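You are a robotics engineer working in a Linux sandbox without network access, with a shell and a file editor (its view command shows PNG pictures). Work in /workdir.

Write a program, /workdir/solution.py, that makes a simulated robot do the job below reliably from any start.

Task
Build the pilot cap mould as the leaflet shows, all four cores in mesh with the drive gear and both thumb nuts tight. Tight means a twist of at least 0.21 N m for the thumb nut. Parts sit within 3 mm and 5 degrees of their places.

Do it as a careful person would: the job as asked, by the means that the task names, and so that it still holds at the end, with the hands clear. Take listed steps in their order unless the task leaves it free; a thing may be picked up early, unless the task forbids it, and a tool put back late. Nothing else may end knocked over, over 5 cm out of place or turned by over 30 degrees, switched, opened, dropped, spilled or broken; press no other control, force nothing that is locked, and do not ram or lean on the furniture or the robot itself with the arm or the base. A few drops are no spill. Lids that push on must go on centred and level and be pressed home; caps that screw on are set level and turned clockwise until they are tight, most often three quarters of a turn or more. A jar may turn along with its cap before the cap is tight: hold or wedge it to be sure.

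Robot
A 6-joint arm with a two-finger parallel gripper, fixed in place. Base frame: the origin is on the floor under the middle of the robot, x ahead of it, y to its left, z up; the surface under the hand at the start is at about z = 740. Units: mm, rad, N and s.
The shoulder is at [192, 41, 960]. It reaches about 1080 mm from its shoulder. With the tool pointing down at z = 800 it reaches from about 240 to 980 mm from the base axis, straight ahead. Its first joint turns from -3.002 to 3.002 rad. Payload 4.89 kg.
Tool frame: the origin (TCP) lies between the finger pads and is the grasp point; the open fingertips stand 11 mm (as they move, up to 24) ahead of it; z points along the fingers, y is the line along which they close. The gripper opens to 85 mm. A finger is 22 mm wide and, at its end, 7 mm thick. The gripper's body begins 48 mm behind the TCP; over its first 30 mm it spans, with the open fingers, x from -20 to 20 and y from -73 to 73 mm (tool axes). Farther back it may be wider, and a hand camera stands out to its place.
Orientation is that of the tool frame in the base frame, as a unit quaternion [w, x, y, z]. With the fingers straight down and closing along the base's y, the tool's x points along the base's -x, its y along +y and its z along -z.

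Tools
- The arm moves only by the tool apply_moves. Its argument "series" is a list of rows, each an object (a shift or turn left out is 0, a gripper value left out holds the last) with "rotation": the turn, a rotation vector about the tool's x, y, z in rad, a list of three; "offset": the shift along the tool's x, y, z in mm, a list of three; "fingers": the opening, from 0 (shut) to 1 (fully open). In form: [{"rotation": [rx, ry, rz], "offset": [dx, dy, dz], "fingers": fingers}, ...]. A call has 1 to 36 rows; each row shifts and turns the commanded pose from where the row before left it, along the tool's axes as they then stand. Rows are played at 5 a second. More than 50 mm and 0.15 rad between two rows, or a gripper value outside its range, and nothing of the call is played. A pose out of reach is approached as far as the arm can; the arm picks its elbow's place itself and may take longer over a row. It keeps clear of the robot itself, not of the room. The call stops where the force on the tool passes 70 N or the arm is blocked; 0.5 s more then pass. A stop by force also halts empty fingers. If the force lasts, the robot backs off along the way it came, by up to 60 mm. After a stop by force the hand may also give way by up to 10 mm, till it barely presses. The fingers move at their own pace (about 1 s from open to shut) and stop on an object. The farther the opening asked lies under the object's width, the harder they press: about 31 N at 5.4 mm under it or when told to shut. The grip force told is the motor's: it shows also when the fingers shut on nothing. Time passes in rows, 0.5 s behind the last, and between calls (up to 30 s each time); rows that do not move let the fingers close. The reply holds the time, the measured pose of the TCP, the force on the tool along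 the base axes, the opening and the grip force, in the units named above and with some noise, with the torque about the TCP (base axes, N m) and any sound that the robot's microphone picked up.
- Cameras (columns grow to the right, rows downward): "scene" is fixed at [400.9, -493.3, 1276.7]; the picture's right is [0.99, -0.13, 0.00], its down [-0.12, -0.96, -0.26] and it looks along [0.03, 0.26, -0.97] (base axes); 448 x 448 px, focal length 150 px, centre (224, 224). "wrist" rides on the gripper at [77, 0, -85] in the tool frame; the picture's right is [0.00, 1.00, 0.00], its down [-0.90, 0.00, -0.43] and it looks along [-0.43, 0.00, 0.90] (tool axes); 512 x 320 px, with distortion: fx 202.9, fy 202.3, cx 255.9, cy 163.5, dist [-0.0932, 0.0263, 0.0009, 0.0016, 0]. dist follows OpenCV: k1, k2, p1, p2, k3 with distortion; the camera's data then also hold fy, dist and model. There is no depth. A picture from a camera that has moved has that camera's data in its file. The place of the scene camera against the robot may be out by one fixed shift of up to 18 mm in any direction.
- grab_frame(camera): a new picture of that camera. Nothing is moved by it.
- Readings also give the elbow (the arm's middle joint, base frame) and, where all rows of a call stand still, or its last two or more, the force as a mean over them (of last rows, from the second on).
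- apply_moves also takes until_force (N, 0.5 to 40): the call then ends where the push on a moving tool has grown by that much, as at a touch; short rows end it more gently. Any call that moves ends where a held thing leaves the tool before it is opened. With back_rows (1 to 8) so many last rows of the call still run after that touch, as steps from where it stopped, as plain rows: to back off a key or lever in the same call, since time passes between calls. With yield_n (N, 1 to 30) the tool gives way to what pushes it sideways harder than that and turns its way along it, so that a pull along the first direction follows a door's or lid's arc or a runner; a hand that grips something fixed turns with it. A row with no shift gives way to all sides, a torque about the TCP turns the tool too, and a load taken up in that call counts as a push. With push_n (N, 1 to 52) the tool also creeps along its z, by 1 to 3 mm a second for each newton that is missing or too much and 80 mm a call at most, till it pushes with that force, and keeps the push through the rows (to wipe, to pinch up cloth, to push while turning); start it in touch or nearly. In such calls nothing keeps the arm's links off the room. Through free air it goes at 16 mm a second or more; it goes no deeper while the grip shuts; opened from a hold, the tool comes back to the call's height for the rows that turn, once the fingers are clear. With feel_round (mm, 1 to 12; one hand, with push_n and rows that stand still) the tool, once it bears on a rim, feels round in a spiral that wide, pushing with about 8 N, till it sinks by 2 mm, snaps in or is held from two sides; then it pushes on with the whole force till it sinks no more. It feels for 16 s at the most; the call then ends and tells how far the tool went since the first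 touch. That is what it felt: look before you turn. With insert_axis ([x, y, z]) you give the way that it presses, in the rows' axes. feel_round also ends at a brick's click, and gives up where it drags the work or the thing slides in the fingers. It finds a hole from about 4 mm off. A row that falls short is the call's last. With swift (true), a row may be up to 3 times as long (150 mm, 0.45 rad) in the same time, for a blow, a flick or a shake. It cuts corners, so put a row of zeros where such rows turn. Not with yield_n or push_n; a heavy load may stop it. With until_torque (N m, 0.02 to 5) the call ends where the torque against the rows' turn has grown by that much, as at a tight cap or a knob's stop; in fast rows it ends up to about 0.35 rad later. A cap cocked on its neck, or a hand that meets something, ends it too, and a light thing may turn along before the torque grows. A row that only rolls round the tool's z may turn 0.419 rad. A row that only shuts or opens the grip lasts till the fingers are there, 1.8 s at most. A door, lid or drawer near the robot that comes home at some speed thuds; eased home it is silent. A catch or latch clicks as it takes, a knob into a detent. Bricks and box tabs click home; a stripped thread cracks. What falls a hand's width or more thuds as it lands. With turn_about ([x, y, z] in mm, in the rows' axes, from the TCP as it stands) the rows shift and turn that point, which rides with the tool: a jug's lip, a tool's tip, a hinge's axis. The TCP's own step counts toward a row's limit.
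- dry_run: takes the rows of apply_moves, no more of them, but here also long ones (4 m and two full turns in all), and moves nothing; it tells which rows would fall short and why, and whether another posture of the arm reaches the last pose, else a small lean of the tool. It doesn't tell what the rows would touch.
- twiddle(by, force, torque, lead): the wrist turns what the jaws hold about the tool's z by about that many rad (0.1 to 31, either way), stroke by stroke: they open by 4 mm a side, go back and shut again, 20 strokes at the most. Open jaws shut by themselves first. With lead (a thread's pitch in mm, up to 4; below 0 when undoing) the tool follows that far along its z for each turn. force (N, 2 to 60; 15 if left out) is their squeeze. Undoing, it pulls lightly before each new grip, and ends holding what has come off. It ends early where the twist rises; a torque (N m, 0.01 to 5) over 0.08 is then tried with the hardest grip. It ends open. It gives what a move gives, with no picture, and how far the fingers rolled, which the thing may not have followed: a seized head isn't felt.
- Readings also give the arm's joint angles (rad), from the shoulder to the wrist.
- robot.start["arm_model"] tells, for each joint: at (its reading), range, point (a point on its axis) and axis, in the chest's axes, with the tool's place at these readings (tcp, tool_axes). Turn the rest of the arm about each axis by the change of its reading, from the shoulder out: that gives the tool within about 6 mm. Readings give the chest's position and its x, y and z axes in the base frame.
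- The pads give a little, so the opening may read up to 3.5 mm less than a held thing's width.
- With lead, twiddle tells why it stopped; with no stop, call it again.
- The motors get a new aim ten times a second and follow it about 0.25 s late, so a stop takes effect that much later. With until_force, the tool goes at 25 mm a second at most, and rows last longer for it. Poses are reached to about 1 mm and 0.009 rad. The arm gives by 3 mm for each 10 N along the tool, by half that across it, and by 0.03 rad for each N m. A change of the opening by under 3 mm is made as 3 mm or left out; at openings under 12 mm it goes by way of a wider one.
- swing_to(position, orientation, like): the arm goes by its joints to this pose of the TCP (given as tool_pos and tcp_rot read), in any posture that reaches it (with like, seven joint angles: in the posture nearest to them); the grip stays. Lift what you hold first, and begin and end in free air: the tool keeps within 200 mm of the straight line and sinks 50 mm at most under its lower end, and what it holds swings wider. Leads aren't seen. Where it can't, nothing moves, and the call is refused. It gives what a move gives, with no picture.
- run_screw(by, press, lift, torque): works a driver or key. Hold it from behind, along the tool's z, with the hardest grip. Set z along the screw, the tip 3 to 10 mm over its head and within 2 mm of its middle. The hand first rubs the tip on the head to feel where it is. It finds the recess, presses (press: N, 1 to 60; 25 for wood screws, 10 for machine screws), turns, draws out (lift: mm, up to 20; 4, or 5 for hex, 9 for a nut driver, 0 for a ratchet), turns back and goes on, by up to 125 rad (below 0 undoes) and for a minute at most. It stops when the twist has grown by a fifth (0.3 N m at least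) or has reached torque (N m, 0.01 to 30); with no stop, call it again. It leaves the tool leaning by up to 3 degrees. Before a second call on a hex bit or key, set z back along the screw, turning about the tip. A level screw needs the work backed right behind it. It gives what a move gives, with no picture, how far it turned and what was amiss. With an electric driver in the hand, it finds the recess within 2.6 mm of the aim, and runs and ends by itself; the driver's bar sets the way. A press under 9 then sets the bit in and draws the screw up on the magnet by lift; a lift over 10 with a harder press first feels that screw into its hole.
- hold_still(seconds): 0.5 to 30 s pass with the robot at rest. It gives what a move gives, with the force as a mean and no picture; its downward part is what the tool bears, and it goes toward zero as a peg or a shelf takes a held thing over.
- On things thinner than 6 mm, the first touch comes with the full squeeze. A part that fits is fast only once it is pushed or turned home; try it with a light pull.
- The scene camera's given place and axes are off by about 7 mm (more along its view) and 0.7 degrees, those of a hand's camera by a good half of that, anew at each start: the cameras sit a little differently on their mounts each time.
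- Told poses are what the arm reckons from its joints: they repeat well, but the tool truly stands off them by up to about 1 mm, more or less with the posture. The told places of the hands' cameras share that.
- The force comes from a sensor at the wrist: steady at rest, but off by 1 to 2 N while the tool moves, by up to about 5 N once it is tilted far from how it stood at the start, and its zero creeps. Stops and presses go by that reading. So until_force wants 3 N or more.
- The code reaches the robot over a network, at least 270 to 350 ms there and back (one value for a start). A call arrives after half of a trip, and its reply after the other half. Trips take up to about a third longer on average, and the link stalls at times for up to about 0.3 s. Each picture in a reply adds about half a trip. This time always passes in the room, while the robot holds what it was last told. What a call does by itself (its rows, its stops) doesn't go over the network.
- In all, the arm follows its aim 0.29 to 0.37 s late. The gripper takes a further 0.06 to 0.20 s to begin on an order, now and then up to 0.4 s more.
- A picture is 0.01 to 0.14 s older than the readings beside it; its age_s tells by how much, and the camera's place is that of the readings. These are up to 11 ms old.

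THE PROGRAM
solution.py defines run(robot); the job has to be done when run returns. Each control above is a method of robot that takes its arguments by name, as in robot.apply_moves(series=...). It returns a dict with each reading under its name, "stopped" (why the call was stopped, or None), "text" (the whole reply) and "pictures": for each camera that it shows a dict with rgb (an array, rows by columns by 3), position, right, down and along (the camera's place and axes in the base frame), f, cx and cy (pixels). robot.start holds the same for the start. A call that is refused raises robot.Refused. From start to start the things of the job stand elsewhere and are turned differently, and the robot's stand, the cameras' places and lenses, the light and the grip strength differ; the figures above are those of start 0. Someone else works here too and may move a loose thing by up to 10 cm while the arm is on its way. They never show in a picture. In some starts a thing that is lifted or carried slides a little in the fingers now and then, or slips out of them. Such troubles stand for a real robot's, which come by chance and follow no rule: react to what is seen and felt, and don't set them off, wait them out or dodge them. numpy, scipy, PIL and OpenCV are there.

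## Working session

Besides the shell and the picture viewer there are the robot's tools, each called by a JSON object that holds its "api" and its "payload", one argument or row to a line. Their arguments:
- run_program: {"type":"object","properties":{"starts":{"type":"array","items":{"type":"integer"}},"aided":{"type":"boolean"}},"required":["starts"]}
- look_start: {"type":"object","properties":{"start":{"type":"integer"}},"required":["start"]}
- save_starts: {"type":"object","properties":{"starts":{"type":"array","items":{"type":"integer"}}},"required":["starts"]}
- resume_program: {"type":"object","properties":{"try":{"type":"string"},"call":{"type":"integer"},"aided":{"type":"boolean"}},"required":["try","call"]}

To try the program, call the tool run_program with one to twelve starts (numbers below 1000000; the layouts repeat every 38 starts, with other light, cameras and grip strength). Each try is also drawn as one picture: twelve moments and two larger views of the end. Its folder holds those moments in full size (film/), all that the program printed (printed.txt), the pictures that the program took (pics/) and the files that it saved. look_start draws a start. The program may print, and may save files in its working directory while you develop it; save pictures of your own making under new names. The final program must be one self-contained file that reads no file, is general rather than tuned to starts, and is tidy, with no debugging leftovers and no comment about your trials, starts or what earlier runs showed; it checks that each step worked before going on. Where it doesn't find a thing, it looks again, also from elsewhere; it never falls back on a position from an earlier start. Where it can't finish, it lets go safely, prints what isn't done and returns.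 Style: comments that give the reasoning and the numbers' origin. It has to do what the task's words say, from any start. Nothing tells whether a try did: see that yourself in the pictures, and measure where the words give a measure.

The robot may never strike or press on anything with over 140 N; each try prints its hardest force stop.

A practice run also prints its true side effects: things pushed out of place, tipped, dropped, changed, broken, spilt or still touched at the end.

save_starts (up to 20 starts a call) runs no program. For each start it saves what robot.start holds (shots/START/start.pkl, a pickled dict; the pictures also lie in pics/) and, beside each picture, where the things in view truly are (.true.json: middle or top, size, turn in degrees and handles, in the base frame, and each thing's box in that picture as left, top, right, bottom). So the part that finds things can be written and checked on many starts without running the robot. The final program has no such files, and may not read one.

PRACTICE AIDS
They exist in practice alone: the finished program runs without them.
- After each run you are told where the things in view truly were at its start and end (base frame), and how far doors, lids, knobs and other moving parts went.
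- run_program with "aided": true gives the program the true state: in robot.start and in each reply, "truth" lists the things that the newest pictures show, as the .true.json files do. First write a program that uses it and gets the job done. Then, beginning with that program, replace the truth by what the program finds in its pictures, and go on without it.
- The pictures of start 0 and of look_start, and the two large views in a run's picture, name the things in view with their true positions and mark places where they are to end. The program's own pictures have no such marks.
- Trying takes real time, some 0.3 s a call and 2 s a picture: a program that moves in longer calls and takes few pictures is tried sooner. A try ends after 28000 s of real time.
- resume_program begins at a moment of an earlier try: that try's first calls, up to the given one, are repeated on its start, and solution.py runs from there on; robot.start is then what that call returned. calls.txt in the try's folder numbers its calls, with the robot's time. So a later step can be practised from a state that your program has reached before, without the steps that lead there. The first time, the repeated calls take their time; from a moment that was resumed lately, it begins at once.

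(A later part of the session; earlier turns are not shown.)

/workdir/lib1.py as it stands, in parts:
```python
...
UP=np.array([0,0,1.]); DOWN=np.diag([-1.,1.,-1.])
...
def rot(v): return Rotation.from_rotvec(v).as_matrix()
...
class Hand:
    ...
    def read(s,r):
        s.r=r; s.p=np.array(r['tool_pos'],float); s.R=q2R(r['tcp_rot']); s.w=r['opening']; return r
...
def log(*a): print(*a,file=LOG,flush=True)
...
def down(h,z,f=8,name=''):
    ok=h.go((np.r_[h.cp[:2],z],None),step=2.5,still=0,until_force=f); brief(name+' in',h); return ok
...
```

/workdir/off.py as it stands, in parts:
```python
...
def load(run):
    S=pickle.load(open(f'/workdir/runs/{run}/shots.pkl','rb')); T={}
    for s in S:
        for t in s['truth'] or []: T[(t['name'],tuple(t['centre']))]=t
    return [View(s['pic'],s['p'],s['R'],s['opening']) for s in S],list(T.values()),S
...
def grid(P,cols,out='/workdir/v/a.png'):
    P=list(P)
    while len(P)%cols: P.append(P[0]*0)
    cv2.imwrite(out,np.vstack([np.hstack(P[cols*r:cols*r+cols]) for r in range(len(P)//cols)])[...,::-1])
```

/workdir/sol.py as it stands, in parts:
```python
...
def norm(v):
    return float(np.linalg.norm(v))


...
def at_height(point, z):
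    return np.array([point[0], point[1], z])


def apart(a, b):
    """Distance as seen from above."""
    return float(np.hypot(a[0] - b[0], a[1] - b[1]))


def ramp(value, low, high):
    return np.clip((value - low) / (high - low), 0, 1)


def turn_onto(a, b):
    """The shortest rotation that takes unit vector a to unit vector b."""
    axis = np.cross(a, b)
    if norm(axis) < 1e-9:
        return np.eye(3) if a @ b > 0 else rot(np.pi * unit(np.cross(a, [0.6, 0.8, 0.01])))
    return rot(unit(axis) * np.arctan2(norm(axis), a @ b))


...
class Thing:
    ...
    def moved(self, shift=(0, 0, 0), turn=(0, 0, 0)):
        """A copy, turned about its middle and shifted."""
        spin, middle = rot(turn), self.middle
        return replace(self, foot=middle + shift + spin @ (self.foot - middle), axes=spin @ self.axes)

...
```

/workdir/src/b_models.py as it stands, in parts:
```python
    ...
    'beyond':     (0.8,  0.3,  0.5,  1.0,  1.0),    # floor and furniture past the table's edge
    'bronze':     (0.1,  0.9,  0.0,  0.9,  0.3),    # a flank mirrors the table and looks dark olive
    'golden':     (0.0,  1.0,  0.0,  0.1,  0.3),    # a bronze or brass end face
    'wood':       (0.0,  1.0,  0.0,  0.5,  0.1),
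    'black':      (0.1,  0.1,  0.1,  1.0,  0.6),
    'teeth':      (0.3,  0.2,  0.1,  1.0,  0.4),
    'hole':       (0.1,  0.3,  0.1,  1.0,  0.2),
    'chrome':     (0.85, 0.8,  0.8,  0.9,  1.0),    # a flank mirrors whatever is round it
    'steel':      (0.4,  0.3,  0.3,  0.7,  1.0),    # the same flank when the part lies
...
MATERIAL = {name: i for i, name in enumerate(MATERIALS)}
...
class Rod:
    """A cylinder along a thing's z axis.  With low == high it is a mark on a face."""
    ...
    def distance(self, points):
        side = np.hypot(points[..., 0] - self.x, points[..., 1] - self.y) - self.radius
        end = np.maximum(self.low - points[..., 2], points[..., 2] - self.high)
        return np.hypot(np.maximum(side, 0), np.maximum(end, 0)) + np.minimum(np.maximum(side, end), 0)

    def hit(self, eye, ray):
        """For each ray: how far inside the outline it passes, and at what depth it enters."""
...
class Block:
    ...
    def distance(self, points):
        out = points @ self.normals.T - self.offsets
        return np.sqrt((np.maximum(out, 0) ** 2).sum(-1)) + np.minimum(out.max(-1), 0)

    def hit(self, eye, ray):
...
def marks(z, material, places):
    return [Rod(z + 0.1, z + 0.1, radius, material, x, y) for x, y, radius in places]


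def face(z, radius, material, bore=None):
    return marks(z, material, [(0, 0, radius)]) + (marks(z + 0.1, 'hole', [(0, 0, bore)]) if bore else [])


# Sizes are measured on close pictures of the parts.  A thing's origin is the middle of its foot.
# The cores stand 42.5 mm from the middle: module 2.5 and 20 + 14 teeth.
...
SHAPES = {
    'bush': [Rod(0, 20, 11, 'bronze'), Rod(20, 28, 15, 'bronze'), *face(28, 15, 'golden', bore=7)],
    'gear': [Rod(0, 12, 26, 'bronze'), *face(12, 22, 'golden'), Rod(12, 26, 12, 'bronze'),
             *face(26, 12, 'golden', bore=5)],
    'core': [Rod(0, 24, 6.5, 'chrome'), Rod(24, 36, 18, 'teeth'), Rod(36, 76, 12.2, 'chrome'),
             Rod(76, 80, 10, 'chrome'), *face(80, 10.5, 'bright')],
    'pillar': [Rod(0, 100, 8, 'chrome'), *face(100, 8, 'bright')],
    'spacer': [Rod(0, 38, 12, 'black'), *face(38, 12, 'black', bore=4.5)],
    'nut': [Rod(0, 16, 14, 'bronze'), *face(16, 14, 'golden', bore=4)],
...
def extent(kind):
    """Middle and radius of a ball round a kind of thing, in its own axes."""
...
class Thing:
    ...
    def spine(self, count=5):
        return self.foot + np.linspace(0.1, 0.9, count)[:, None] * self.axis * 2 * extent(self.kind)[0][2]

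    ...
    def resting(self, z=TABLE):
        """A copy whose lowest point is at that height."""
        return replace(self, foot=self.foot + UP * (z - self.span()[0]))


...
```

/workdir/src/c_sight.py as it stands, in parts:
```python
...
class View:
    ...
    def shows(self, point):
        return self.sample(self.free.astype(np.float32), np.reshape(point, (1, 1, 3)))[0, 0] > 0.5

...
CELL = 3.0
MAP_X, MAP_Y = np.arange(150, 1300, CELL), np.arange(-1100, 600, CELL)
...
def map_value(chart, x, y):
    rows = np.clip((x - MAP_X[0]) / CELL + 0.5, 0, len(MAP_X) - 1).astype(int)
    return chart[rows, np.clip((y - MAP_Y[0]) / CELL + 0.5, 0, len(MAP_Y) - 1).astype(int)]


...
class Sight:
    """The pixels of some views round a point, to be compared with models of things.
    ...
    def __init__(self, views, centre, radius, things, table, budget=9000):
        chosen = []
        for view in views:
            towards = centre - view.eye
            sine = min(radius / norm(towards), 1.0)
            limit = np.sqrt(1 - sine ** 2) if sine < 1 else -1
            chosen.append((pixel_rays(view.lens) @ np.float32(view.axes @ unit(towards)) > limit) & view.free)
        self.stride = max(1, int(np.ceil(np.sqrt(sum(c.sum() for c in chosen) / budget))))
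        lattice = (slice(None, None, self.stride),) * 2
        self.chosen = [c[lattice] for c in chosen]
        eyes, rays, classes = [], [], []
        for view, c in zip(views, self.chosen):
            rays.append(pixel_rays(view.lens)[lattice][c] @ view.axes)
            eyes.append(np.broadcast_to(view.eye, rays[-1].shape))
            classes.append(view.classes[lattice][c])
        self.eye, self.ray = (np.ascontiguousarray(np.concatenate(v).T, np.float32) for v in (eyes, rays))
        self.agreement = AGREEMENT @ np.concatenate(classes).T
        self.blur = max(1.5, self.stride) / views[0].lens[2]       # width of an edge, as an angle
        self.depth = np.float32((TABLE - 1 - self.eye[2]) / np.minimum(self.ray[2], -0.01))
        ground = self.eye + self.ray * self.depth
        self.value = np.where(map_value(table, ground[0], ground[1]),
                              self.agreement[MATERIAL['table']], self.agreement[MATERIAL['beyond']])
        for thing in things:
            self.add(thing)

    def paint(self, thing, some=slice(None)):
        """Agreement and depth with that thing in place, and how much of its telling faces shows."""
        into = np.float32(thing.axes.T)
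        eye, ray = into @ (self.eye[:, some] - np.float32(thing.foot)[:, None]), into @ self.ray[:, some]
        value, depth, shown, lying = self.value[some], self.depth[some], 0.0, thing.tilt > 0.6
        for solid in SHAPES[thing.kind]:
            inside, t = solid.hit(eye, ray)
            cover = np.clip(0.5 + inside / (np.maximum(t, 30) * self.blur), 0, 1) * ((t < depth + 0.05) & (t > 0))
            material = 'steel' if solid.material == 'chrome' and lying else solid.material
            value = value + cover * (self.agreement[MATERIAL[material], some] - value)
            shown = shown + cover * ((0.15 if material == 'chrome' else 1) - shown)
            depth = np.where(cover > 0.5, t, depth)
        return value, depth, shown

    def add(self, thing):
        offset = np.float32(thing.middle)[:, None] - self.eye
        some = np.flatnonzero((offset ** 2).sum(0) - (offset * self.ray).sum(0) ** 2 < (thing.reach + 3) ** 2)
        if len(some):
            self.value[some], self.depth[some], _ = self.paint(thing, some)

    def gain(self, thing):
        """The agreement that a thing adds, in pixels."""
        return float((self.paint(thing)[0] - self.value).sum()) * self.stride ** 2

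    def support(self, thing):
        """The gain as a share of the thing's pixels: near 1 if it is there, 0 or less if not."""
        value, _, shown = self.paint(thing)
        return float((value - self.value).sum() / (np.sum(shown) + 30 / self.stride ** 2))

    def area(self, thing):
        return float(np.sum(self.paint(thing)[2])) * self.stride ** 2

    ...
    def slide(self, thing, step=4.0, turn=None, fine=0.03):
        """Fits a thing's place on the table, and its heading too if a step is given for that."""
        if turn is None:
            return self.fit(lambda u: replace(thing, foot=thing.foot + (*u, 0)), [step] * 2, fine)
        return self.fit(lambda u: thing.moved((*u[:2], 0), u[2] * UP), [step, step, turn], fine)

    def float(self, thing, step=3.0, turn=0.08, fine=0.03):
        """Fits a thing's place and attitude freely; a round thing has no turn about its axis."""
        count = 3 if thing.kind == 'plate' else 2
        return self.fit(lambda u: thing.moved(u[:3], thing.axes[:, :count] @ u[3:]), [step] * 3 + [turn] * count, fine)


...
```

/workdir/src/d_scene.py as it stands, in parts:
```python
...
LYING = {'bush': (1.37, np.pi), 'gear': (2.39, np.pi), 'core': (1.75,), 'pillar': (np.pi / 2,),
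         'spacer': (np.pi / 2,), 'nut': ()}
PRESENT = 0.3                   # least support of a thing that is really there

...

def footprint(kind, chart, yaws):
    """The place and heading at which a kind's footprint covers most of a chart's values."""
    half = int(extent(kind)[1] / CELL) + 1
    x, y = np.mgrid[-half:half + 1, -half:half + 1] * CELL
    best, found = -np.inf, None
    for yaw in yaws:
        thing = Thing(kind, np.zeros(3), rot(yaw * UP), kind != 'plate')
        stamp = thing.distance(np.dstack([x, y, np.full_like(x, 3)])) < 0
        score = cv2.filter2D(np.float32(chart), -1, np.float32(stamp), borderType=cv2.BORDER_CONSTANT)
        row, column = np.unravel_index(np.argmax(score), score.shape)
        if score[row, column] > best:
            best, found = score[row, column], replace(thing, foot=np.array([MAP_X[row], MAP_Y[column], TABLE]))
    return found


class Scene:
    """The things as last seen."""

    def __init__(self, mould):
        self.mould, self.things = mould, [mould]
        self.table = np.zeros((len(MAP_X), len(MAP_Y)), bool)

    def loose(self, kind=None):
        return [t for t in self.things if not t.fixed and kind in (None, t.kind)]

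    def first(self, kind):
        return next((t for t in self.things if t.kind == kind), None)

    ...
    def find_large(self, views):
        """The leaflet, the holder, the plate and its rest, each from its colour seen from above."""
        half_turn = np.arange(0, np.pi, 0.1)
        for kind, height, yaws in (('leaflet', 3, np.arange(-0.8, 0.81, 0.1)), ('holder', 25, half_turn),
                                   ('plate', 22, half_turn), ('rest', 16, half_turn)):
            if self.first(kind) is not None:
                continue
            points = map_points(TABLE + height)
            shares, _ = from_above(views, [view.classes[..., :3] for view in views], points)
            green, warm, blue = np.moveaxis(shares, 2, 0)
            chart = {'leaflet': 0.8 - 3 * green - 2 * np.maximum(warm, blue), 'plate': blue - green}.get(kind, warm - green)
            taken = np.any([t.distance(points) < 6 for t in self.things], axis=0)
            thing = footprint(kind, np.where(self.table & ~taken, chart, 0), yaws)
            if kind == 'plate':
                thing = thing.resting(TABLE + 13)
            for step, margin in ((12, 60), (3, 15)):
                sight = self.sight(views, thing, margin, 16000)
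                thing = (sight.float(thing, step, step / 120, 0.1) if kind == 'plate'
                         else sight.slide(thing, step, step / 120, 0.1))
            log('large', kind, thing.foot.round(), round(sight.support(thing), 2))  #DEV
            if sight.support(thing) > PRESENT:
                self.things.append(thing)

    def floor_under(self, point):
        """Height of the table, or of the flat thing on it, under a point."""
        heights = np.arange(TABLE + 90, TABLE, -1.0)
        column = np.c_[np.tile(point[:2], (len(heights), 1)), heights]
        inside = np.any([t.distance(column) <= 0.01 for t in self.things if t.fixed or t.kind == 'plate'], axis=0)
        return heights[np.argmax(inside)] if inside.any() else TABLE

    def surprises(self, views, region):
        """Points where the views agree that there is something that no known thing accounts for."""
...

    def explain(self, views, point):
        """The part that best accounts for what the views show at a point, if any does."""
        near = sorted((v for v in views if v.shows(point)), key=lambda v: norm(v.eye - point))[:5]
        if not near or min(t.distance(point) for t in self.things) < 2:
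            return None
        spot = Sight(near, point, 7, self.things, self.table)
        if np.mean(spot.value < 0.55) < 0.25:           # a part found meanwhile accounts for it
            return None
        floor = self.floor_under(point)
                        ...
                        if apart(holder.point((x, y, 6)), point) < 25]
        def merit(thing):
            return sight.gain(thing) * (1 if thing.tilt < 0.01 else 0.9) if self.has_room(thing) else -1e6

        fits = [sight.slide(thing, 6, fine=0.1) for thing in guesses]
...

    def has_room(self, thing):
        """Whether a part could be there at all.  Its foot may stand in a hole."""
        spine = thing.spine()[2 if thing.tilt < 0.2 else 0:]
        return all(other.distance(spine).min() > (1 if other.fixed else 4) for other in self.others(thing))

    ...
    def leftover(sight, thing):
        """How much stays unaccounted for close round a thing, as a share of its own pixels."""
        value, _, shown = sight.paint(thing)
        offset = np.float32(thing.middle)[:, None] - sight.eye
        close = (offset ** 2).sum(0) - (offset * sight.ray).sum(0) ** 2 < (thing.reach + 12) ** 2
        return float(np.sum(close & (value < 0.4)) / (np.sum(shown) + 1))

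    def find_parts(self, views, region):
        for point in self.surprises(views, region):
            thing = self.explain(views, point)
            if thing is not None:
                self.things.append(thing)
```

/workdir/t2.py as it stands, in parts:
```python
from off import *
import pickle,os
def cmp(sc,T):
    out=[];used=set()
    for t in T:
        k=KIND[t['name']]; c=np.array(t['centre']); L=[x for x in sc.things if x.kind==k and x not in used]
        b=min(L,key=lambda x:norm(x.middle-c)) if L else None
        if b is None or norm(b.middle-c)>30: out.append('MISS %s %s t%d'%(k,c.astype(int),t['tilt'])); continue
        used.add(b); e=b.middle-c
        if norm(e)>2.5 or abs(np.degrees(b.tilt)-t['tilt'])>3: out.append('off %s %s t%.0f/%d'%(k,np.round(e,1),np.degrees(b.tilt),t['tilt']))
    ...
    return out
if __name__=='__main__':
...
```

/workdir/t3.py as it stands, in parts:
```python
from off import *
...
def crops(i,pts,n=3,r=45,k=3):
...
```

View /workdir/v/a.png

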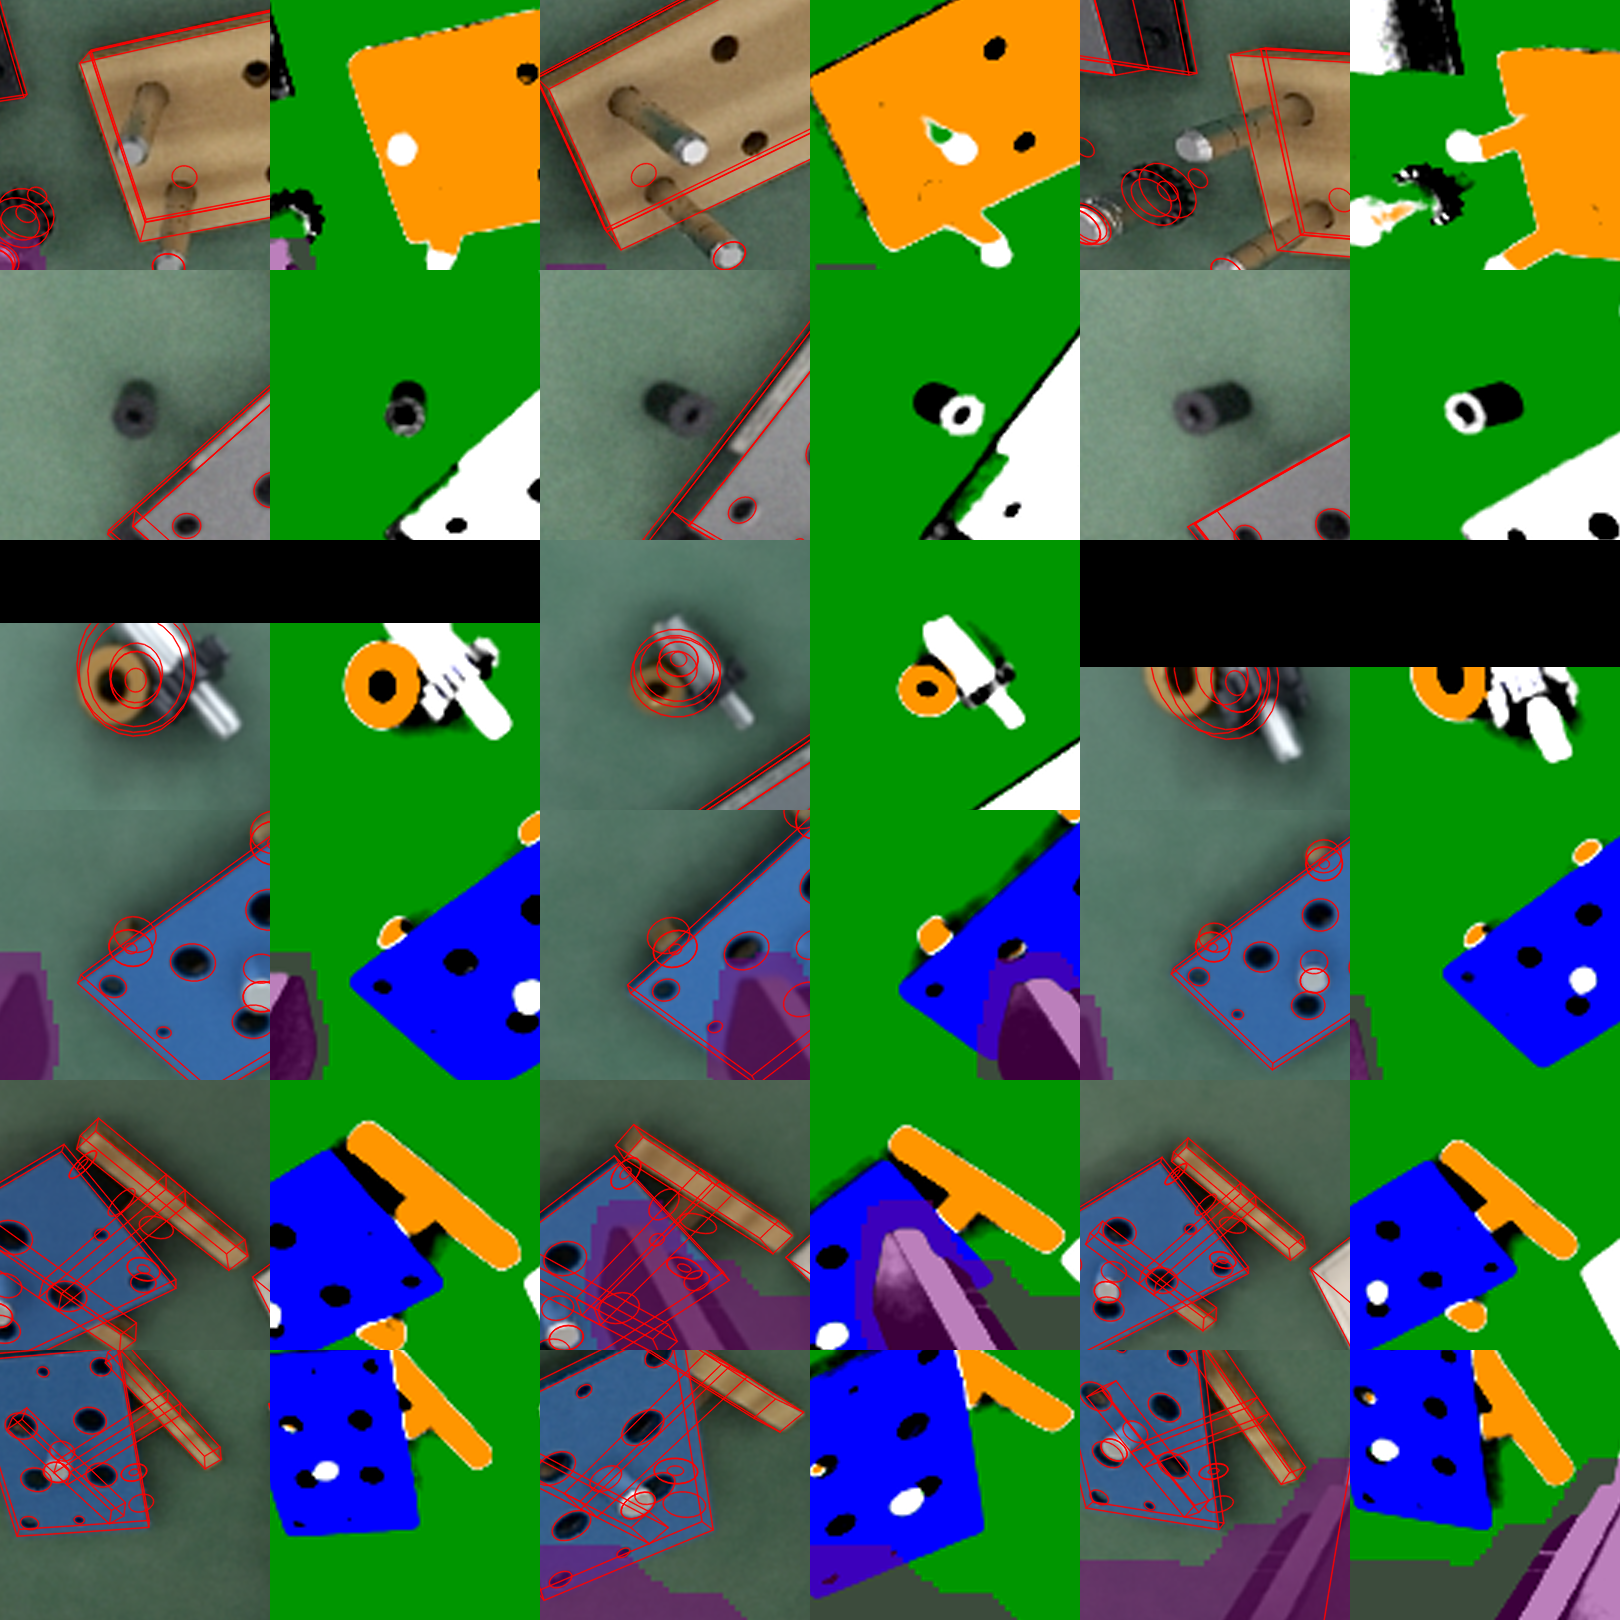

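```bash
cd /workdir && python3 - <<'EOF'
s=open('src/b_models.py').read()
s=s.replace("'chrome':     (0.85, 0.8,  0.8,  0.9,  1.0),","'chrome':     (0.95, 0.95, 0.95, 0.9,  1.0),")
s=s.replace("""    'black':      (0.1,  0.1,  0.1,  1.0,  0.6),
""","""    'shade':      (1.0,  0.0,  0.0,  0.9,  0.0),    # the table close to a large thing
    'black':      (0.2,  0.1,  0.1,  1.0,  0.5),
    'matt':       (0.1,  0.0,  0.1,  1.0,  0.9),    # a black end face catches the light
""")
s=s.replace("'teeth':      (0.3,  0.2,  0.1,  1.0,  0.4),","'teeth':      (0.3,  0.2,  0.1,  1.0,  0.6),")
s=s.replace("'bronze':     (0.1,  0.9,  0.0,  0.9,  0.3),","'bronze':     (0.1,  0.9,  0.0,  0.9,  0.15),")
s=s.replace("'golden':     (0.0,  1.0,  0.0,  0.1,  0.3),","'golden':     (0.0,  1.0,  0.0,  0.1,  0.15),")
s=s.replace('''def face(z, radius, material, bore=None):
    return marks(z, material, [(0, 0, radius)]) + (marks(z + 0.1, 'hole', [(0, 0, bore)]) if bore else [])
''','''def face(z, radius, material, bore=None):
    """An end face, a hair outside its cylinder; the one at z = 0 looks down."""
    out = 0.1 if z else -0.1
    return [Rod(z + k * out, z + k * out, r, m) for k, r, m in ((1, radius, material), (2, bore, 'hole')) if r]
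''')
s=s.replace("*face(28, 15, 'golden', bore=7)]","*face(28, 15, 'golden', bore=7),\n             *face(0, 11, 'golden', bore=7)]")
s=s.replace("*face(26, 12, 'golden', bore=5)]","*face(26, 12, 'golden', bore=5), *face(0, 22, 'golden', bore=5)]")
s=s.replace("*face(38, 12, 'black', bore=4.5)]","*face(38, 12, 'matt', bore=4.5)]")
open('src/b_models.py','w').write(s)
s=open('src/c_sight.py').read()
s=s.replace('''        ground = self.eye + self.ray * self.depth
        self.value = np.where(map_value(table, ground[0], ground[1]),
                              self.agreement[MATERIAL['table']], self.agreement[MATERIAL['beyond']])
        for thing in things:
''','''        ground = (self.eye + self.ray * self.depth).T
        material = np.where(map_value(table, ground[:, 0], ground[:, 1]), MATERIAL['table'], MATERIAL['beyond'])
        for thing in things:
            if thing.kind in ('plate', 'mould', 'holder'):
                near = np.flatnonzero(((ground - thing.middle) ** 2).sum(1) < (thing.reach + 30) ** 2)
                shaded = thing.distance(ground[near]) < (30 if thing.kind == 'plate' else 8)
                material[near[shaded]] = MATERIAL['shade']
        self.value = self.agreement[material, np.arange(len(material))]
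        for thing in things:
''')
s=s.replace('''        for solid in SHAPES[thing.kind]:
            inside, t = solid.hit(eye, ray)''','''        for solid in SHAPES[thing.kind]:
            if solid.high < 0 if isinstance(solid, Rod) and thing.tilt < 0.6 else False:
                continue
            inside, t = solid.hit(eye, ray)''') if False else s
s=s.replace('''    def area(self, thing):''','''    def merit(self, thing):
        """The gain, less what still disagrees on the thing: a big model over two small parts loses."""
        value, _, shown = self.paint(thing)
        return float((value - self.value - 0.6 * shown * (1 - value)).sum()) * self.stride ** 2

    def area(self, thing):''')
open('src/c_sight.py','w').write(s)
s=open('src/d_scene.py').read()
s=s.replace("return sight.gain(thing) * (1 if thing.tilt < 0.01 else 0.9) if self.has_room(thing) else -1e6","return sight.merit(thing) - (thing.tilt > 0.01) * 0.08 * sight.area(thing) if self.has_room(thing) else -1e6")
s=s.replace("        def merit(thing):\n            return sight.merit","\n        def merit(thing):\n            return sight.merit")
s=s.replace("PRESENT = 0.3 ","PRESENT = 0.22")
a=s.index("def footprint("); b=s.index("class Scene")
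s=s[:a]+'''def footprints(kind, chart, yaws):
    """For each heading, the place where a kind's footprint covers most of a chart; best first."""
    half = int(extent(kind)[1] / CELL) + 1
    x, y = np.mgrid[-half:half + 1, -half:half + 1] * CELL
    found = []
    for yaw in yaws:
        thing = Thing(kind, np.zeros(3), rot(yaw * UP), kind != 'plate')
        stamp = thing.distance(np.dstack([x, y, np.full_like(x, 3)])) < 0
        score = cv2.filter2D(np.float32(chart), -1, np.float32(stamp), borderType=cv2.BORDER_CONSTANT)
        row, column = np.unravel_index(np.argmax(score), score.shape)
        found.append((score[row, column], replace(thing, foot=np.array([MAP_X[row], MAP_Y[column], TABLE]))))
    return [thing for _, thing in sorted(found, key=lambda f: -f[0])]


'''+s[b:]
a=s.index("            chart = {'leaflet'"); b=s.index("            for step, margin in")
s=s[:a]+'''            chart = {'leaflet': 0.8 - 3 * green - 2 * np.maximum(warm, blue), 'plate': blue - green,
                     'holder': warm - green, 'rest': warm - 0.3 * green}[kind]
            taken = np.any([t.distance(points) < 3 for t in self.things], axis=0)
            guesses = footprints(kind, np.where(self.table & ~taken, chart, 0), yaws)
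            thing, plate = guesses[0], self.first('plate')
            if kind == 'plate':
                thing = thing.resting(TABLE + 13)
            elif kind == 'rest' and plate is not None:  # it may be nearly hidden under the plate
                guesses.append(replace(thing, foot=at_height(plate.foot, TABLE),
                                       axes=turn_onto(plate.axis, UP) @ plate.axes))
                sight = Sight(views, plate.middle, 330, self.things, self.table, 25000)
                guesses = sorted(guesses, key=sight.gain)[-4:]
                thing = max((sight.slide(guess, 8, 0.08, 0.2) for guess in guesses), key=sight.gain)
'''+s[b:]
s=s.replace('''            if thing is not None:
                self.things.append(thing)
''','''            if thing is not None:
                self.things.append(thing)
                fresh.append(thing)
        # Parts that touch are told apart better once each has its neighbours beside it.
        for thing in fresh:
            if any(t.distance(thing.spine()).min() < 30 for t in self.loose() if t is not thing):
                self.things.remove(thing)
                again = self.explain(views, thing.spine()[-1 if thing.tilt < 0.2 else 2])
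                self.things += [again] if again is not None else []
''').replace('''        for point in self.surprises(views, region):''','''        fresh = []
        for point in self.surprises(views, region):''')
open('src/d_scene.py','w').write(s)
EOF
cat > surv.sh <<'EOF'
(python3 t2.py 1 2 9 13 14 17 > /tmp/a.txt &  python3 t2.py 19 21 23 29 31 37 > /tmp/b.txt; wait); cat /tmp/a.txt /tmp/b.txt | grep -v "^explain\|^large" | sed 's/off [a-z]* \[[^]]*\] t0\/0//g; s/'"''"', //g; s/off plate[^t]*t[0-9/]*//'; cat /tmp/a.txt /tmp/b.txt | grep "^large" | awk '{print $2,$NF}' | sort | awk '{a[$1]=a[$1]" "$2} END{for(k in a)print k,a[k]}'
cat /tmp/a.txt /tmp/b.txt | grep "^explain" | sed 's/\[[^]]*\]//g' | awk '{print $2,$5}' | sort -k1,1 -k2,2n| awk '{a[$1]=a[$1]" "$2} END{for(k in a)print k,substr(a[k],1,200)}'
EOF
bash surv.sh
```

```text
1 19.8 s ['', '']
2 13.1 s ['off core [ 2.8  0.6 -3. ] t0/8']
9 11.7 s ['off core [4.3 0.7 0.4] t100/100', '', '']
13 15.6 s ['off nut [ 0.1 -1.5 -0.9] t0/7', '']
14 13.1 s ['off core [ 2.4 -1.4 -0.6] t100/101', '', '']
17 18.7 s ['off core [-3.1  0.9 19.9] t26/101', 'MISS nut [ 648 -676  748] t0', 'EXTRA pillar [ 805. -339.  748.] t90']
19 11.3 s ['']
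21 15.1 s ['off core [-1.3 -0.1 -3. ] t0/7', '']
23 21.4 s ['']
29 15.4 s ['off core [ 3.1 -0.6 -0.6] t100/101']
31 17.1 s ['off core [-0.2  1.1  6.9] t26/49', '', '']
37 11.9 s ['', '']
rest  0.46 0.49 0.8 0.86 0.87 0.88 0.88 0.88 0.89 0.91 0.92 0.92
plate  0.89 0.89 0.89 0.89 0.9 0.9 0.9 0.9 0.9 0.91 0.91 0.92
leaflet  0.67 0.69 0.7 0.7 0.71 0.71 0.71 0.74 0.76 0.78 0.8 0.81
holder  0.9 0.92 0.93 0.93 0.94 0.94 0.94 0.95 0.95 0.95 0.95 0.95
core  -0.53 -0.52 -0.4 -0.4 -0.35 -0.26 -0.26 -0.22 -0.15 0.0 0.0 0.0 0.0 0.0 0.0 0.0 0.4 0.58 0.58 0.59 0.6 0.62 0.63 0.63 0.63 0.64 0.64 0.65 0.67 0.67 0.67 0.69 0.7 0.7 0.7 0.71 0.71 0.71 0.72 0.72 0.73
spacer  -0.63 -0.62 -0.62 0.0 0.0 0.0 0.0 0.1 0.32 0.32 0.34 0.36 0.4 0.4 0.4 0.42 0.43 0.43 0.44 0.44 0.45 0.45 0.46 0.47 0.48 0.49 0.49 0.5 0.5 0.5 0.52 0.53
pillar  -0.11 0.0 0.01 0.05 0.29 0.32 0.49 0.51 0.52 0.59 0.6 0.6 0.63 0.66 0.68 0.69 0.7 0.7 0.72 0.72 0.73 0.73 0.79 0.79 0.85 0.87 0.89 0.99 0.99 1.02 1.23
nut  -0.17 0.0 0.0 0.0 0.62 0.64 0.64 0.64 0.64 0.64 0.65 0.65 0.66 0.66 0.68 0.68 0.68 0.69 0.71 0.72 0.72 0.72 0.72 0.76 0.78 0.8 0.8
gear  -0.05 -0.04 0.0 0.0 0.0 0.0 0.0 0.0 0.0 0.0 0.0 0.0 0.0 0.0 0.0 0.0 0.0 0.01 0.08 0.77 0.77 0.79 0.8 0.8 0.82 0.82 0.82 0.82 0.83 0.84 0.84
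bush  0.0 0.0 0.0 0.0 0.0 0.0 0.0 0.0 0.0 0.0 0.0 0.0 0.0 0.0 0.0 0.58 0.63 0.64 0.64 0.66 0.66 0.67 0.67 0.67 0.67 0.67 0.68 0.68 0.68 0.68 0.68 0.68 0.69 0.69 0.69 0.7 0.7 0.7 0.71 0.71 0.71 0.71 0.71 0.
```

```bash
cd /workdir && awk '/^17 /{exit} /^14 /{f=1} f' /tmp/a.txt | grep "core\|pillar" | cut -c1-150; python3 - <<'EOF'
from t3 import *
grid(crops(17,[(805,-320,759)],n=4,r=40)+crops(31,[(616,-238,772)],n=4,r=40)+crops(9,[tuple(t['centre']) for t in load('007_start9')[1] if t['tilt']>90],n=4,r=40),8)
EOF
```

```text
14 13.1 s ['off core [ 2.4 -1.4 -0.6] t100/101', 'off plate [ 1.  -2.2  0.9] t11/11', 'off nut [ 2.3 -1.5  0.1] t0/0', 'off nut [ 2.  -1.9  0.1] t0/0'
explain [ 789. -353.  752.] core [ 763. -345.  743.] 0.45 14 1.08 1513 1.14
explain [615. -77. 820.] core [615. -79. 740.] 0.0 5 0.73 2221 0.05
explain [ 483. -284.  820.] core [ 484. -285.  740.] 0.0 5 0.64 2195 0.02
explain [ 786. -239.  752.] core [ 785. -239.  740.] 0.0 5 0.6 1315 0.14
explain [ 693. -110.  846.] pillar [ 694. -111.  746.] 0.0 16 0.51 725 0.89
explain [ 762. -116.  820.] pillar [ 758. -118.  746.] 0.0 16 0.73 600 1.14
explain [ 765. -314.  820.] pillar [ 761. -363.  748.] 1.57 14 0.32 853 0.86
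explain [ 825. -224.  752.] core [ 831. -230.  740.] 0.0 14 -0.22 869 0.3
explain [ 819. -149.  752.] core [ 826. -147.  740.] 0.0 14 -0.15 1215 0.26
explain [ 780. -346.  779.] core [ 760. -346.  743.] 0.45 14 0.4 1548 0.36
explain [ 805. -339.  748.] pillar [ 761. -363.  748.] 1.57 14 0.29 976 0.64
```

View /workdir/v/a.png

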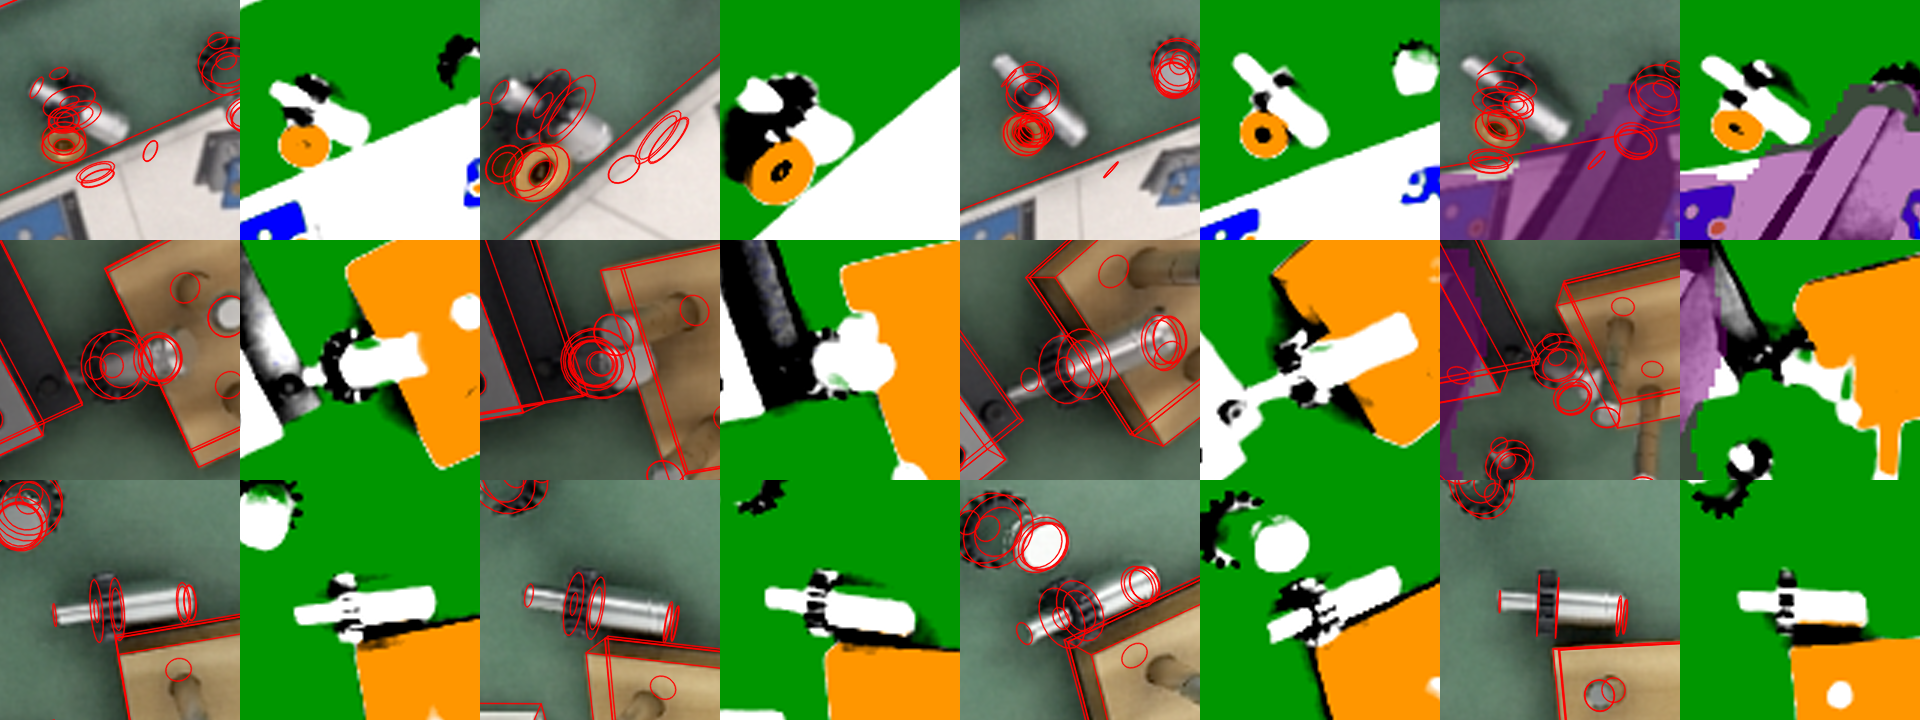

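```bash
cd /workdir && python3 - <<'EOF'
s=open('src/c_sight.py').read()
a=s.index("    def paint(self"); b=s.index("    def add(self")
s=s[:a]+'''    def paint(self, thing, some=slice(None), mirror=0.4):
        """Agreement and depth with that thing in place, and how much of its telling faces shows.

        An upright chrome flank agrees with anything, so it gets only a share of the credit.
        """
        into = np.float32(thing.axes.T)
        eye, ray = into @ (self.eye[:, some] - np.float32(thing.foot)[:, None]), into @ self.ray[:, some]
        value, depth, shown = self.value[some], self.depth[some], 0.0
        lying = float(ramp(thing.tilt, 0.15, 0.6))
        chrome = value + mirror * (self.agreement[MATERIAL['chrome'], some] - value)
        chrome += lying * (self.agreement[MATERIAL['steel'], some] - chrome)
        for solid in SHAPES[thing.kind]:
            inside, t = solid.hit(eye, ray)
            cover = np.clip(0.5 + inside / (np.maximum(t, 30) * self.blur), 0, 1) * ((t < depth + 0.05) & (t > 0))
            own, weight = ((chrome, 0.15 + 0.85 * lying) if solid.material == 'chrome'
                           else (self.agreement[MATERIAL[solid.material], some], 1.0))
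            value, shown = value + cover * (own - value), shown + cover * (weight - shown)
            depth = np.where(cover > 0.5, t, depth)
        return value, depth, shown

'''+s[b:]
s=s.replace("self.paint(thing, some)\n","self.paint(thing, some, 1.0)\n")
open('src/c_sight.py','w').write(s)
s=open('src/d_scene.py').read()
a=s.index("    def explain(self"); b=s.index("    def has_room(self")
s=s[:a]+'''    def explain(self, views, point, plain_only):
        """The part that best accounts for what the views show at a point, if any does."""
        near = sorted((v for v in views if v.shows(point)), key=lambda v: norm(v.eye - point))[:5]
        if not near or min(t.distance(point) for t in self.things) < 2:
            return None
        if np.mean(Sight(near, point, 7, self.things, self.table).value < 0.55) < 0.25:
            return None                                 # a part found meanwhile accounts for it
        floor = self.floor_under(point)
        sight = Sight(near, at_height(point, (floor + point[2]) / 2 + 15), 85, self.things, self.table, 7000)

        def merit(thing):                               # in doubt, a part stands upright
            return sight.merit(thing) - (thing.tilt > 0.01) * 0.08 * sight.area(thing) if self.has_room(thing) else -1e6

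        guesses = [Thing(kind, at_height(point, floor)) for kind in LYING if kind != 'pillar']
        holder = self.first('holder')
        holes = [] if holder is None else [holder.point((x, y, 6)) for x, y, _ in HOLDER_HOLES]
        guesses += [Thing(kind, hole) for hole in holes for kind in ('pillar', 'core') if apart(hole, point) < 25]
        fits = [sight.slide(thing, 6, fine=0.1) for thing in guesses]
        best = max(fits, key=merit)
        if plain_only:
            plain = sight.support(best) > 0.3 and sight.merit(best) > 0.6 * sight.gain(best) and self.has_room(best)
            crowded = self.leftover(sight, best) > 0.3 and best.kind in ('core', 'spacer')
            log('plain', point.round(), best.kind, best.foot.round(), round(sight.support(best), 2), round(sight.merit(best) / (sight.gain(best) + 1e-6), 2), round(self.leftover(sight, best), 2), plain, crowded)  #DEV
            return best if plain and not crowded else None
        for kind, tilts in LYING.items():
            for tilt in tilts + ((0.45, 0.9) if kind == 'core' else ()):    # a core may lean on something
                lying = [Thing(kind, np.zeros(3), rot(yaw * UP) @ rot((0, tilt, 0)))
                         for yaw in (np.arange(12) * np.pi / 6 if tilt < 3 else [0])]
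                lying = [t.moved(at_height(point - t.middle + shift * t.axis, 0)).resting(floor)
                         for t in lying for shift in ((-25, 0, 25) if t.reach > 35 else (0,))]
                for guess in sorted(lying, key=sight.merit)[-2 if kind == 'core' else -1:]:
                    fits.append(sight.slide(guess, 6, 0.2, 0.1))
        best = max(fits, key=merit)
        if 0.1 < best.tilt < 1 and best.kind == 'core':
            best = max((best, sight.float(best, 4, 0.15, 0.1)), key=merit)
        log('explain', point.round(), best.kind, best.foot.round(), round(best.tilt, 2), len(fits), round(sight.support(best), 2), round(sight.area(best)), round(self.leftover(sight, best), 2))  #DEV
        return best if self.has_room(best) and sight.support(best) > PRESENT else None

'''+s[b:]
a=s.index("    def find_parts(self")
s=s[:a]+'''    def find_parts(self, views, region):
        """Adds the parts that the views show in a region: the plain ones first, then the puzzles."""
        points = self.surprises(views, region)
        for plain_only in (True, False):
            for point in points:
                thing = self.explain(views, point, plain_only)
                if thing is not None:
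                    self.things.append(thing)
'''
s=s.replace("value, _, shown = sight.paint(thing)\n        offset","value, _, shown = sight.paint(thing, mirror=1.0)\n        offset")
open('src/d_scene.py','w').write(s)
EOF
sed -i 's/grep -v "^explain\\|^large"/grep -v "^explain\\|^large\\|^plain"/' surv.sh; bash surv.sh; cat /tmp/a.txt /tmp/b.txt | grep "^plain" | sed 's/\[[^]]*\]//g' | awk '{print $2"_"$6"_"$7,$3"/"$4"/"$5}' | sort | awk '{a[$1]=a[$1]" "$2} END{for(k in a)print k,substr(a[k],1,330)}'
```

```text
1 21.3 s ['', '']
2 13.5 s ['off core [ 2.8  0.8 -3. ] t0/8']
9 12.1 s ['off core [4.3 0.7 0.4] t100/100', '', '']
13 17.0 s ['off nut [ 0.1 -1.5 -0.9] t0/7', '']
14 12.2 s ['off core [ 2.2 -1.3 -0.6] t100/101', '', '']
17 17.1 s ['MISS nut [ 648 -676  748] t0']
19 11.0 s ['']
21 14.9 s ['off core [-1.5 -0.  -3. ] t0/7', '']
23 23.6 s ['']
29 16.8 s ['off core [ 3.1  0.1 -0.6] t100/101', '']
31 18.1 s ['off core [ 1.5 -1.9 -0.6] t43/49', '', '']
37 12.5 s ['']
rest  0.45 0.5 0.8 0.86 0.87 0.88 0.88 0.88 0.89 0.91 0.91 0.92
plate  0.87 0.87 0.88 0.88 0.88 0.88 0.88 0.88 0.89 0.89 0.9 0.9
leaflet  0.67 0.69 0.7 0.7 0.71 0.71 0.71 0.74 0.76 0.78 0.8 0.81
holder  0.9 0.92 0.93 0.93 0.94 0.94 0.94 0.95 0.95 0.95 0.95 0.95
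core  -0.57 -0.53 -0.24 -0.17 0.0 0.0 0.0 0.0 0.0 0.0 0.0 0.0 0.0 0.0 0.0 0.0 0.0 0.0 0.0 0.0 0.0 0.01 0.03 0.58 0.58 0.61 0.62 0.62 0.62 0.64 0.64 0.67
spacer  -0.62 -0.62 0.0 0.0
pillar  -0.09
nut  -0.43 -0.39 -0.16 0.0 0.0 0.0
gear  0.0 0.0 0.0 0.0 0.0 0.0 0.0 0.0 0.0 0.0 0.0 0.0 0.0 0.01 0.08
bush  0.0 0.0 0.0 0.0 0.0 0.0 0.0 0.0 0.0 0.0 0.0 0.0 0.0 0.0
core_False_True  -0.02/13.36/1.64 -0.24/1.65/0.31 -0.37/1.79/0.88 -0.38/1.82/0.75 -0.44/1.65/0.8 -0.49/1.65/0.8 -0.53/1.58/0.77 -0.57/1.59/0.92 0.01/0.72/285.44 0.29/0.26/0.79
gear_False_False  0.0/0.0/0.0 0.0/0.0/0.0 0.0/0.0/0.0 0.0/0.0/0.0 0.0/0.0/0.0 0.0/0.0/0.0 0.0/0.0/0.0 0.0/0.0/0.0 0.0/0.0/0.0 0.0/0.0/0.0 0.0/0.0/227.0 0.0/0.0/8.0 0.08/0.57/0.52
core_False_False  -0.17/1.64/0.3 0.0/0.0/0.0 0.0/0.0/0.0 0.0/0.0/0.0 0.0/0.0/0.0 0.0/0.0/0.0
spacer_True_False  0.32/0.63/0.1 0.32/0.65/0.1 0.34/0.66/0.12 0.36/0.69/0.07 0.4/0.71/0.08 0.4/0.75/0.11 0.4/0.76/0.07 0.42/0.74/0.08 0.43/0.74/0.06 0.43/0.77/0.07 0.44/0.78/0.05 0.44/0.8/0.09 0.45/0.81/0.05 0.45/0.81/0.07 0.46/0.81/0.04 0.47/0.84/0.04 0.48/0.83/0.05 0.49/0.8/0.1 0.49/0.84/0.05 0.5/0.82/0.02 0.5/0.86/0.05 0.5/0.86/0.05 0.52/0.82/
spacer_False_False  -0.3/1.72/0.14 -0.33/1.54/0.06 0.0/0.0/0.0
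nut_True_False  0.62/0.82/0.1 0.64/0.81/0.12 0.64/0.82/0.15 0.64/0.82/0.17 0.64/0.84/0.1 0.65/0.83/0.09 0.65/0.83/0.14 0.66/0.84/0.05 0.66/0.85/0.08 0.68/0.85/0.05 0.68/0.85/0.08 0.68/0.85/0.11 0.69/0.84/0.15 0.71/0.87/0.1 0.72/0.86/0.06 0.72/0.86/0.09 0.72/0.87/0.06 0.72/0.87/0.07 0.76/0.88/0.09 0.78/0.88/0.08 0.8/0.89/0.1 0.8/0.89/0.19
spacer_True_True  0.46/0.62/0.77 0.46/0.62/0.78 0.46/0.62/0.78 0.48/0.62/0.93 0.48/0.62/0.94 0.48/0.62/0.94 0.48/0.62/0.94 0.48/0.63/0.72 0.48/0.65/0.68 0.5/0.6/0.98 0.5/0.62/0.76 0.51/0.71/0.68 0.52/0.61/1.08 0.52/0.7/0.96 0.53/0.67/0.9 0.53/0.67/0.91 0.53/0.67/0.92 0.53/0.67/0.92 0.53/0.67/0.92 0.53/0.67/0.97 0.53/0.67/0.97 0.53/0.67/0.97 0.55
core_True_False  0.48/0.79/0.04 0.5/0.76/0.1 0.5/0.81/0.07 0.5/0.82/0.14 0.52/0.79/0.03 0.52/0.84/0.03 0.53/0.81/0.09 0.56/0.81/0.2 0.56/0.84/0.01 0.56/0.84/0.01 0.57/0.8/0.25 0.57/0.82/0.02 0.57/0.83/0.01 0.57/0.83/0.02 0.57/0.85/0.0 0.58/0.83/0.05 0.58/0.83/0.08 0.58/0.85/0.28 0.59/0.83/0.24 0.59/0.84/0.01 0.6/0.84/0.09 0.61/0.85/0.01 0.61/0.
pillar_True_False  0.36/0.76/0.78 0.37/0.73/0.93 0.37/0.74/0.72 0.41/0.77/0.79 0.42/0.75/2.23 0.42/0.78/1.16 0.43/0.82/1.36 0.44/0.73/0.98 0.45/0.75/1.16 0.45/0.79/0.64 0.46/0.79/0.82 0.47/0.82/1.04 0.49/0.78/1.47 0.5/0.81/0.76 0.51/0.79/2.13 0.51/0.82/2.61 0.52/0.78/0.72 0.52/0.82/0.88 0.53/0.79/1.7 0.54/0.78/3.2 0.59/0.81/1.8 0.59/0.83/0.58 0.6
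core_True_True  0.49/0.8/0.42 0.59/0.83/0.44 0.59/0.83/0.44 0.6/0.83/0.43 0.62/0.85/0.57 0.62/0.86/0.56
pillar_False_False  0.3/0.72/0.86
nut_False_False  -0.03/3.77/0.22 -0.16/2.58/0.65 -0.22/1.93/0.38 -0.24/1.9/0.48 -0.39/1.98/0.8 -0.43/1.87/0.89 -0.64/1.77/0.94 -0.71/1.71/0.95 -0.75/1.66/0.95 0.0/-16.08/42.34 0.0/0.0/46.0 0.0/0.0/9.0 0.01/-3.64/0.31
gear_True_False  0.77/0.89/0.09 0.77/0.9/0.11 0.79/0.9/0.06 0.8/0.9/0.07 0.8/0.91/0.08 0.82/0.9/0.11 0.82/0.91/0.06 0.82/0.91/0.14 0.82/0.92/0.08 0.83/0.92/0.1 0.84/0.92/0.08 0.84/0.92/0.09
spacer_False_True  -0.47/1.7/0.7 -0.5/1.72/0.74 -0.6/1.71/0.91 -0.62/1.72/1.1 -0.62/1.73/0.99 -0.63/1.74/1.25 -0.64/1.72/1.01 -0.65/1.69/1.15 -0.65/1.7/1.23 -0.66/1.67/1.22 0.25/0.16/0.96 0.26/0.13/1.09 0.5/0.6/0.96 0.5/0.6/0.96
bush_True_False  0.58/0.82/0.15 0.63/0.83/0.09 0.64/0.76/0.35 0.64/0.82/0.12 0.66/0.81/0.14 0.66/0.85/0.14 0.67/0.83/0.14 0.67/0.84/0.1 0.67/0.84/0.11 0.67/0.85/0.07 0.68/0.83/0.14 0.68/0.84/0.1 0.68/0.85/0.08 0.68/0.85/0.12 0.68/0.85/0.12 0.69/0.83/0.49 0.69/0.84/0.11 0.69/0.86/0.08 0.7/0.84/0.11 0.7/0.85/0.12 0.7/0.86/0.09 0.71/0.78/1.18 0.71
bush_False_False  0.0/0.0/0.0 0.0/0.0/126.0 0.0/0.0/23.0 0.0/0.0/4.0 0.0/0.0/45.0 0.0/0.0/56.0 0.0/0.0/58.0 0.0/0.0/60.0 0.0/0.0/76.0 0.0/0.0/8.0 0.0/0.0/9.0 0.0/0.0/99.0
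```

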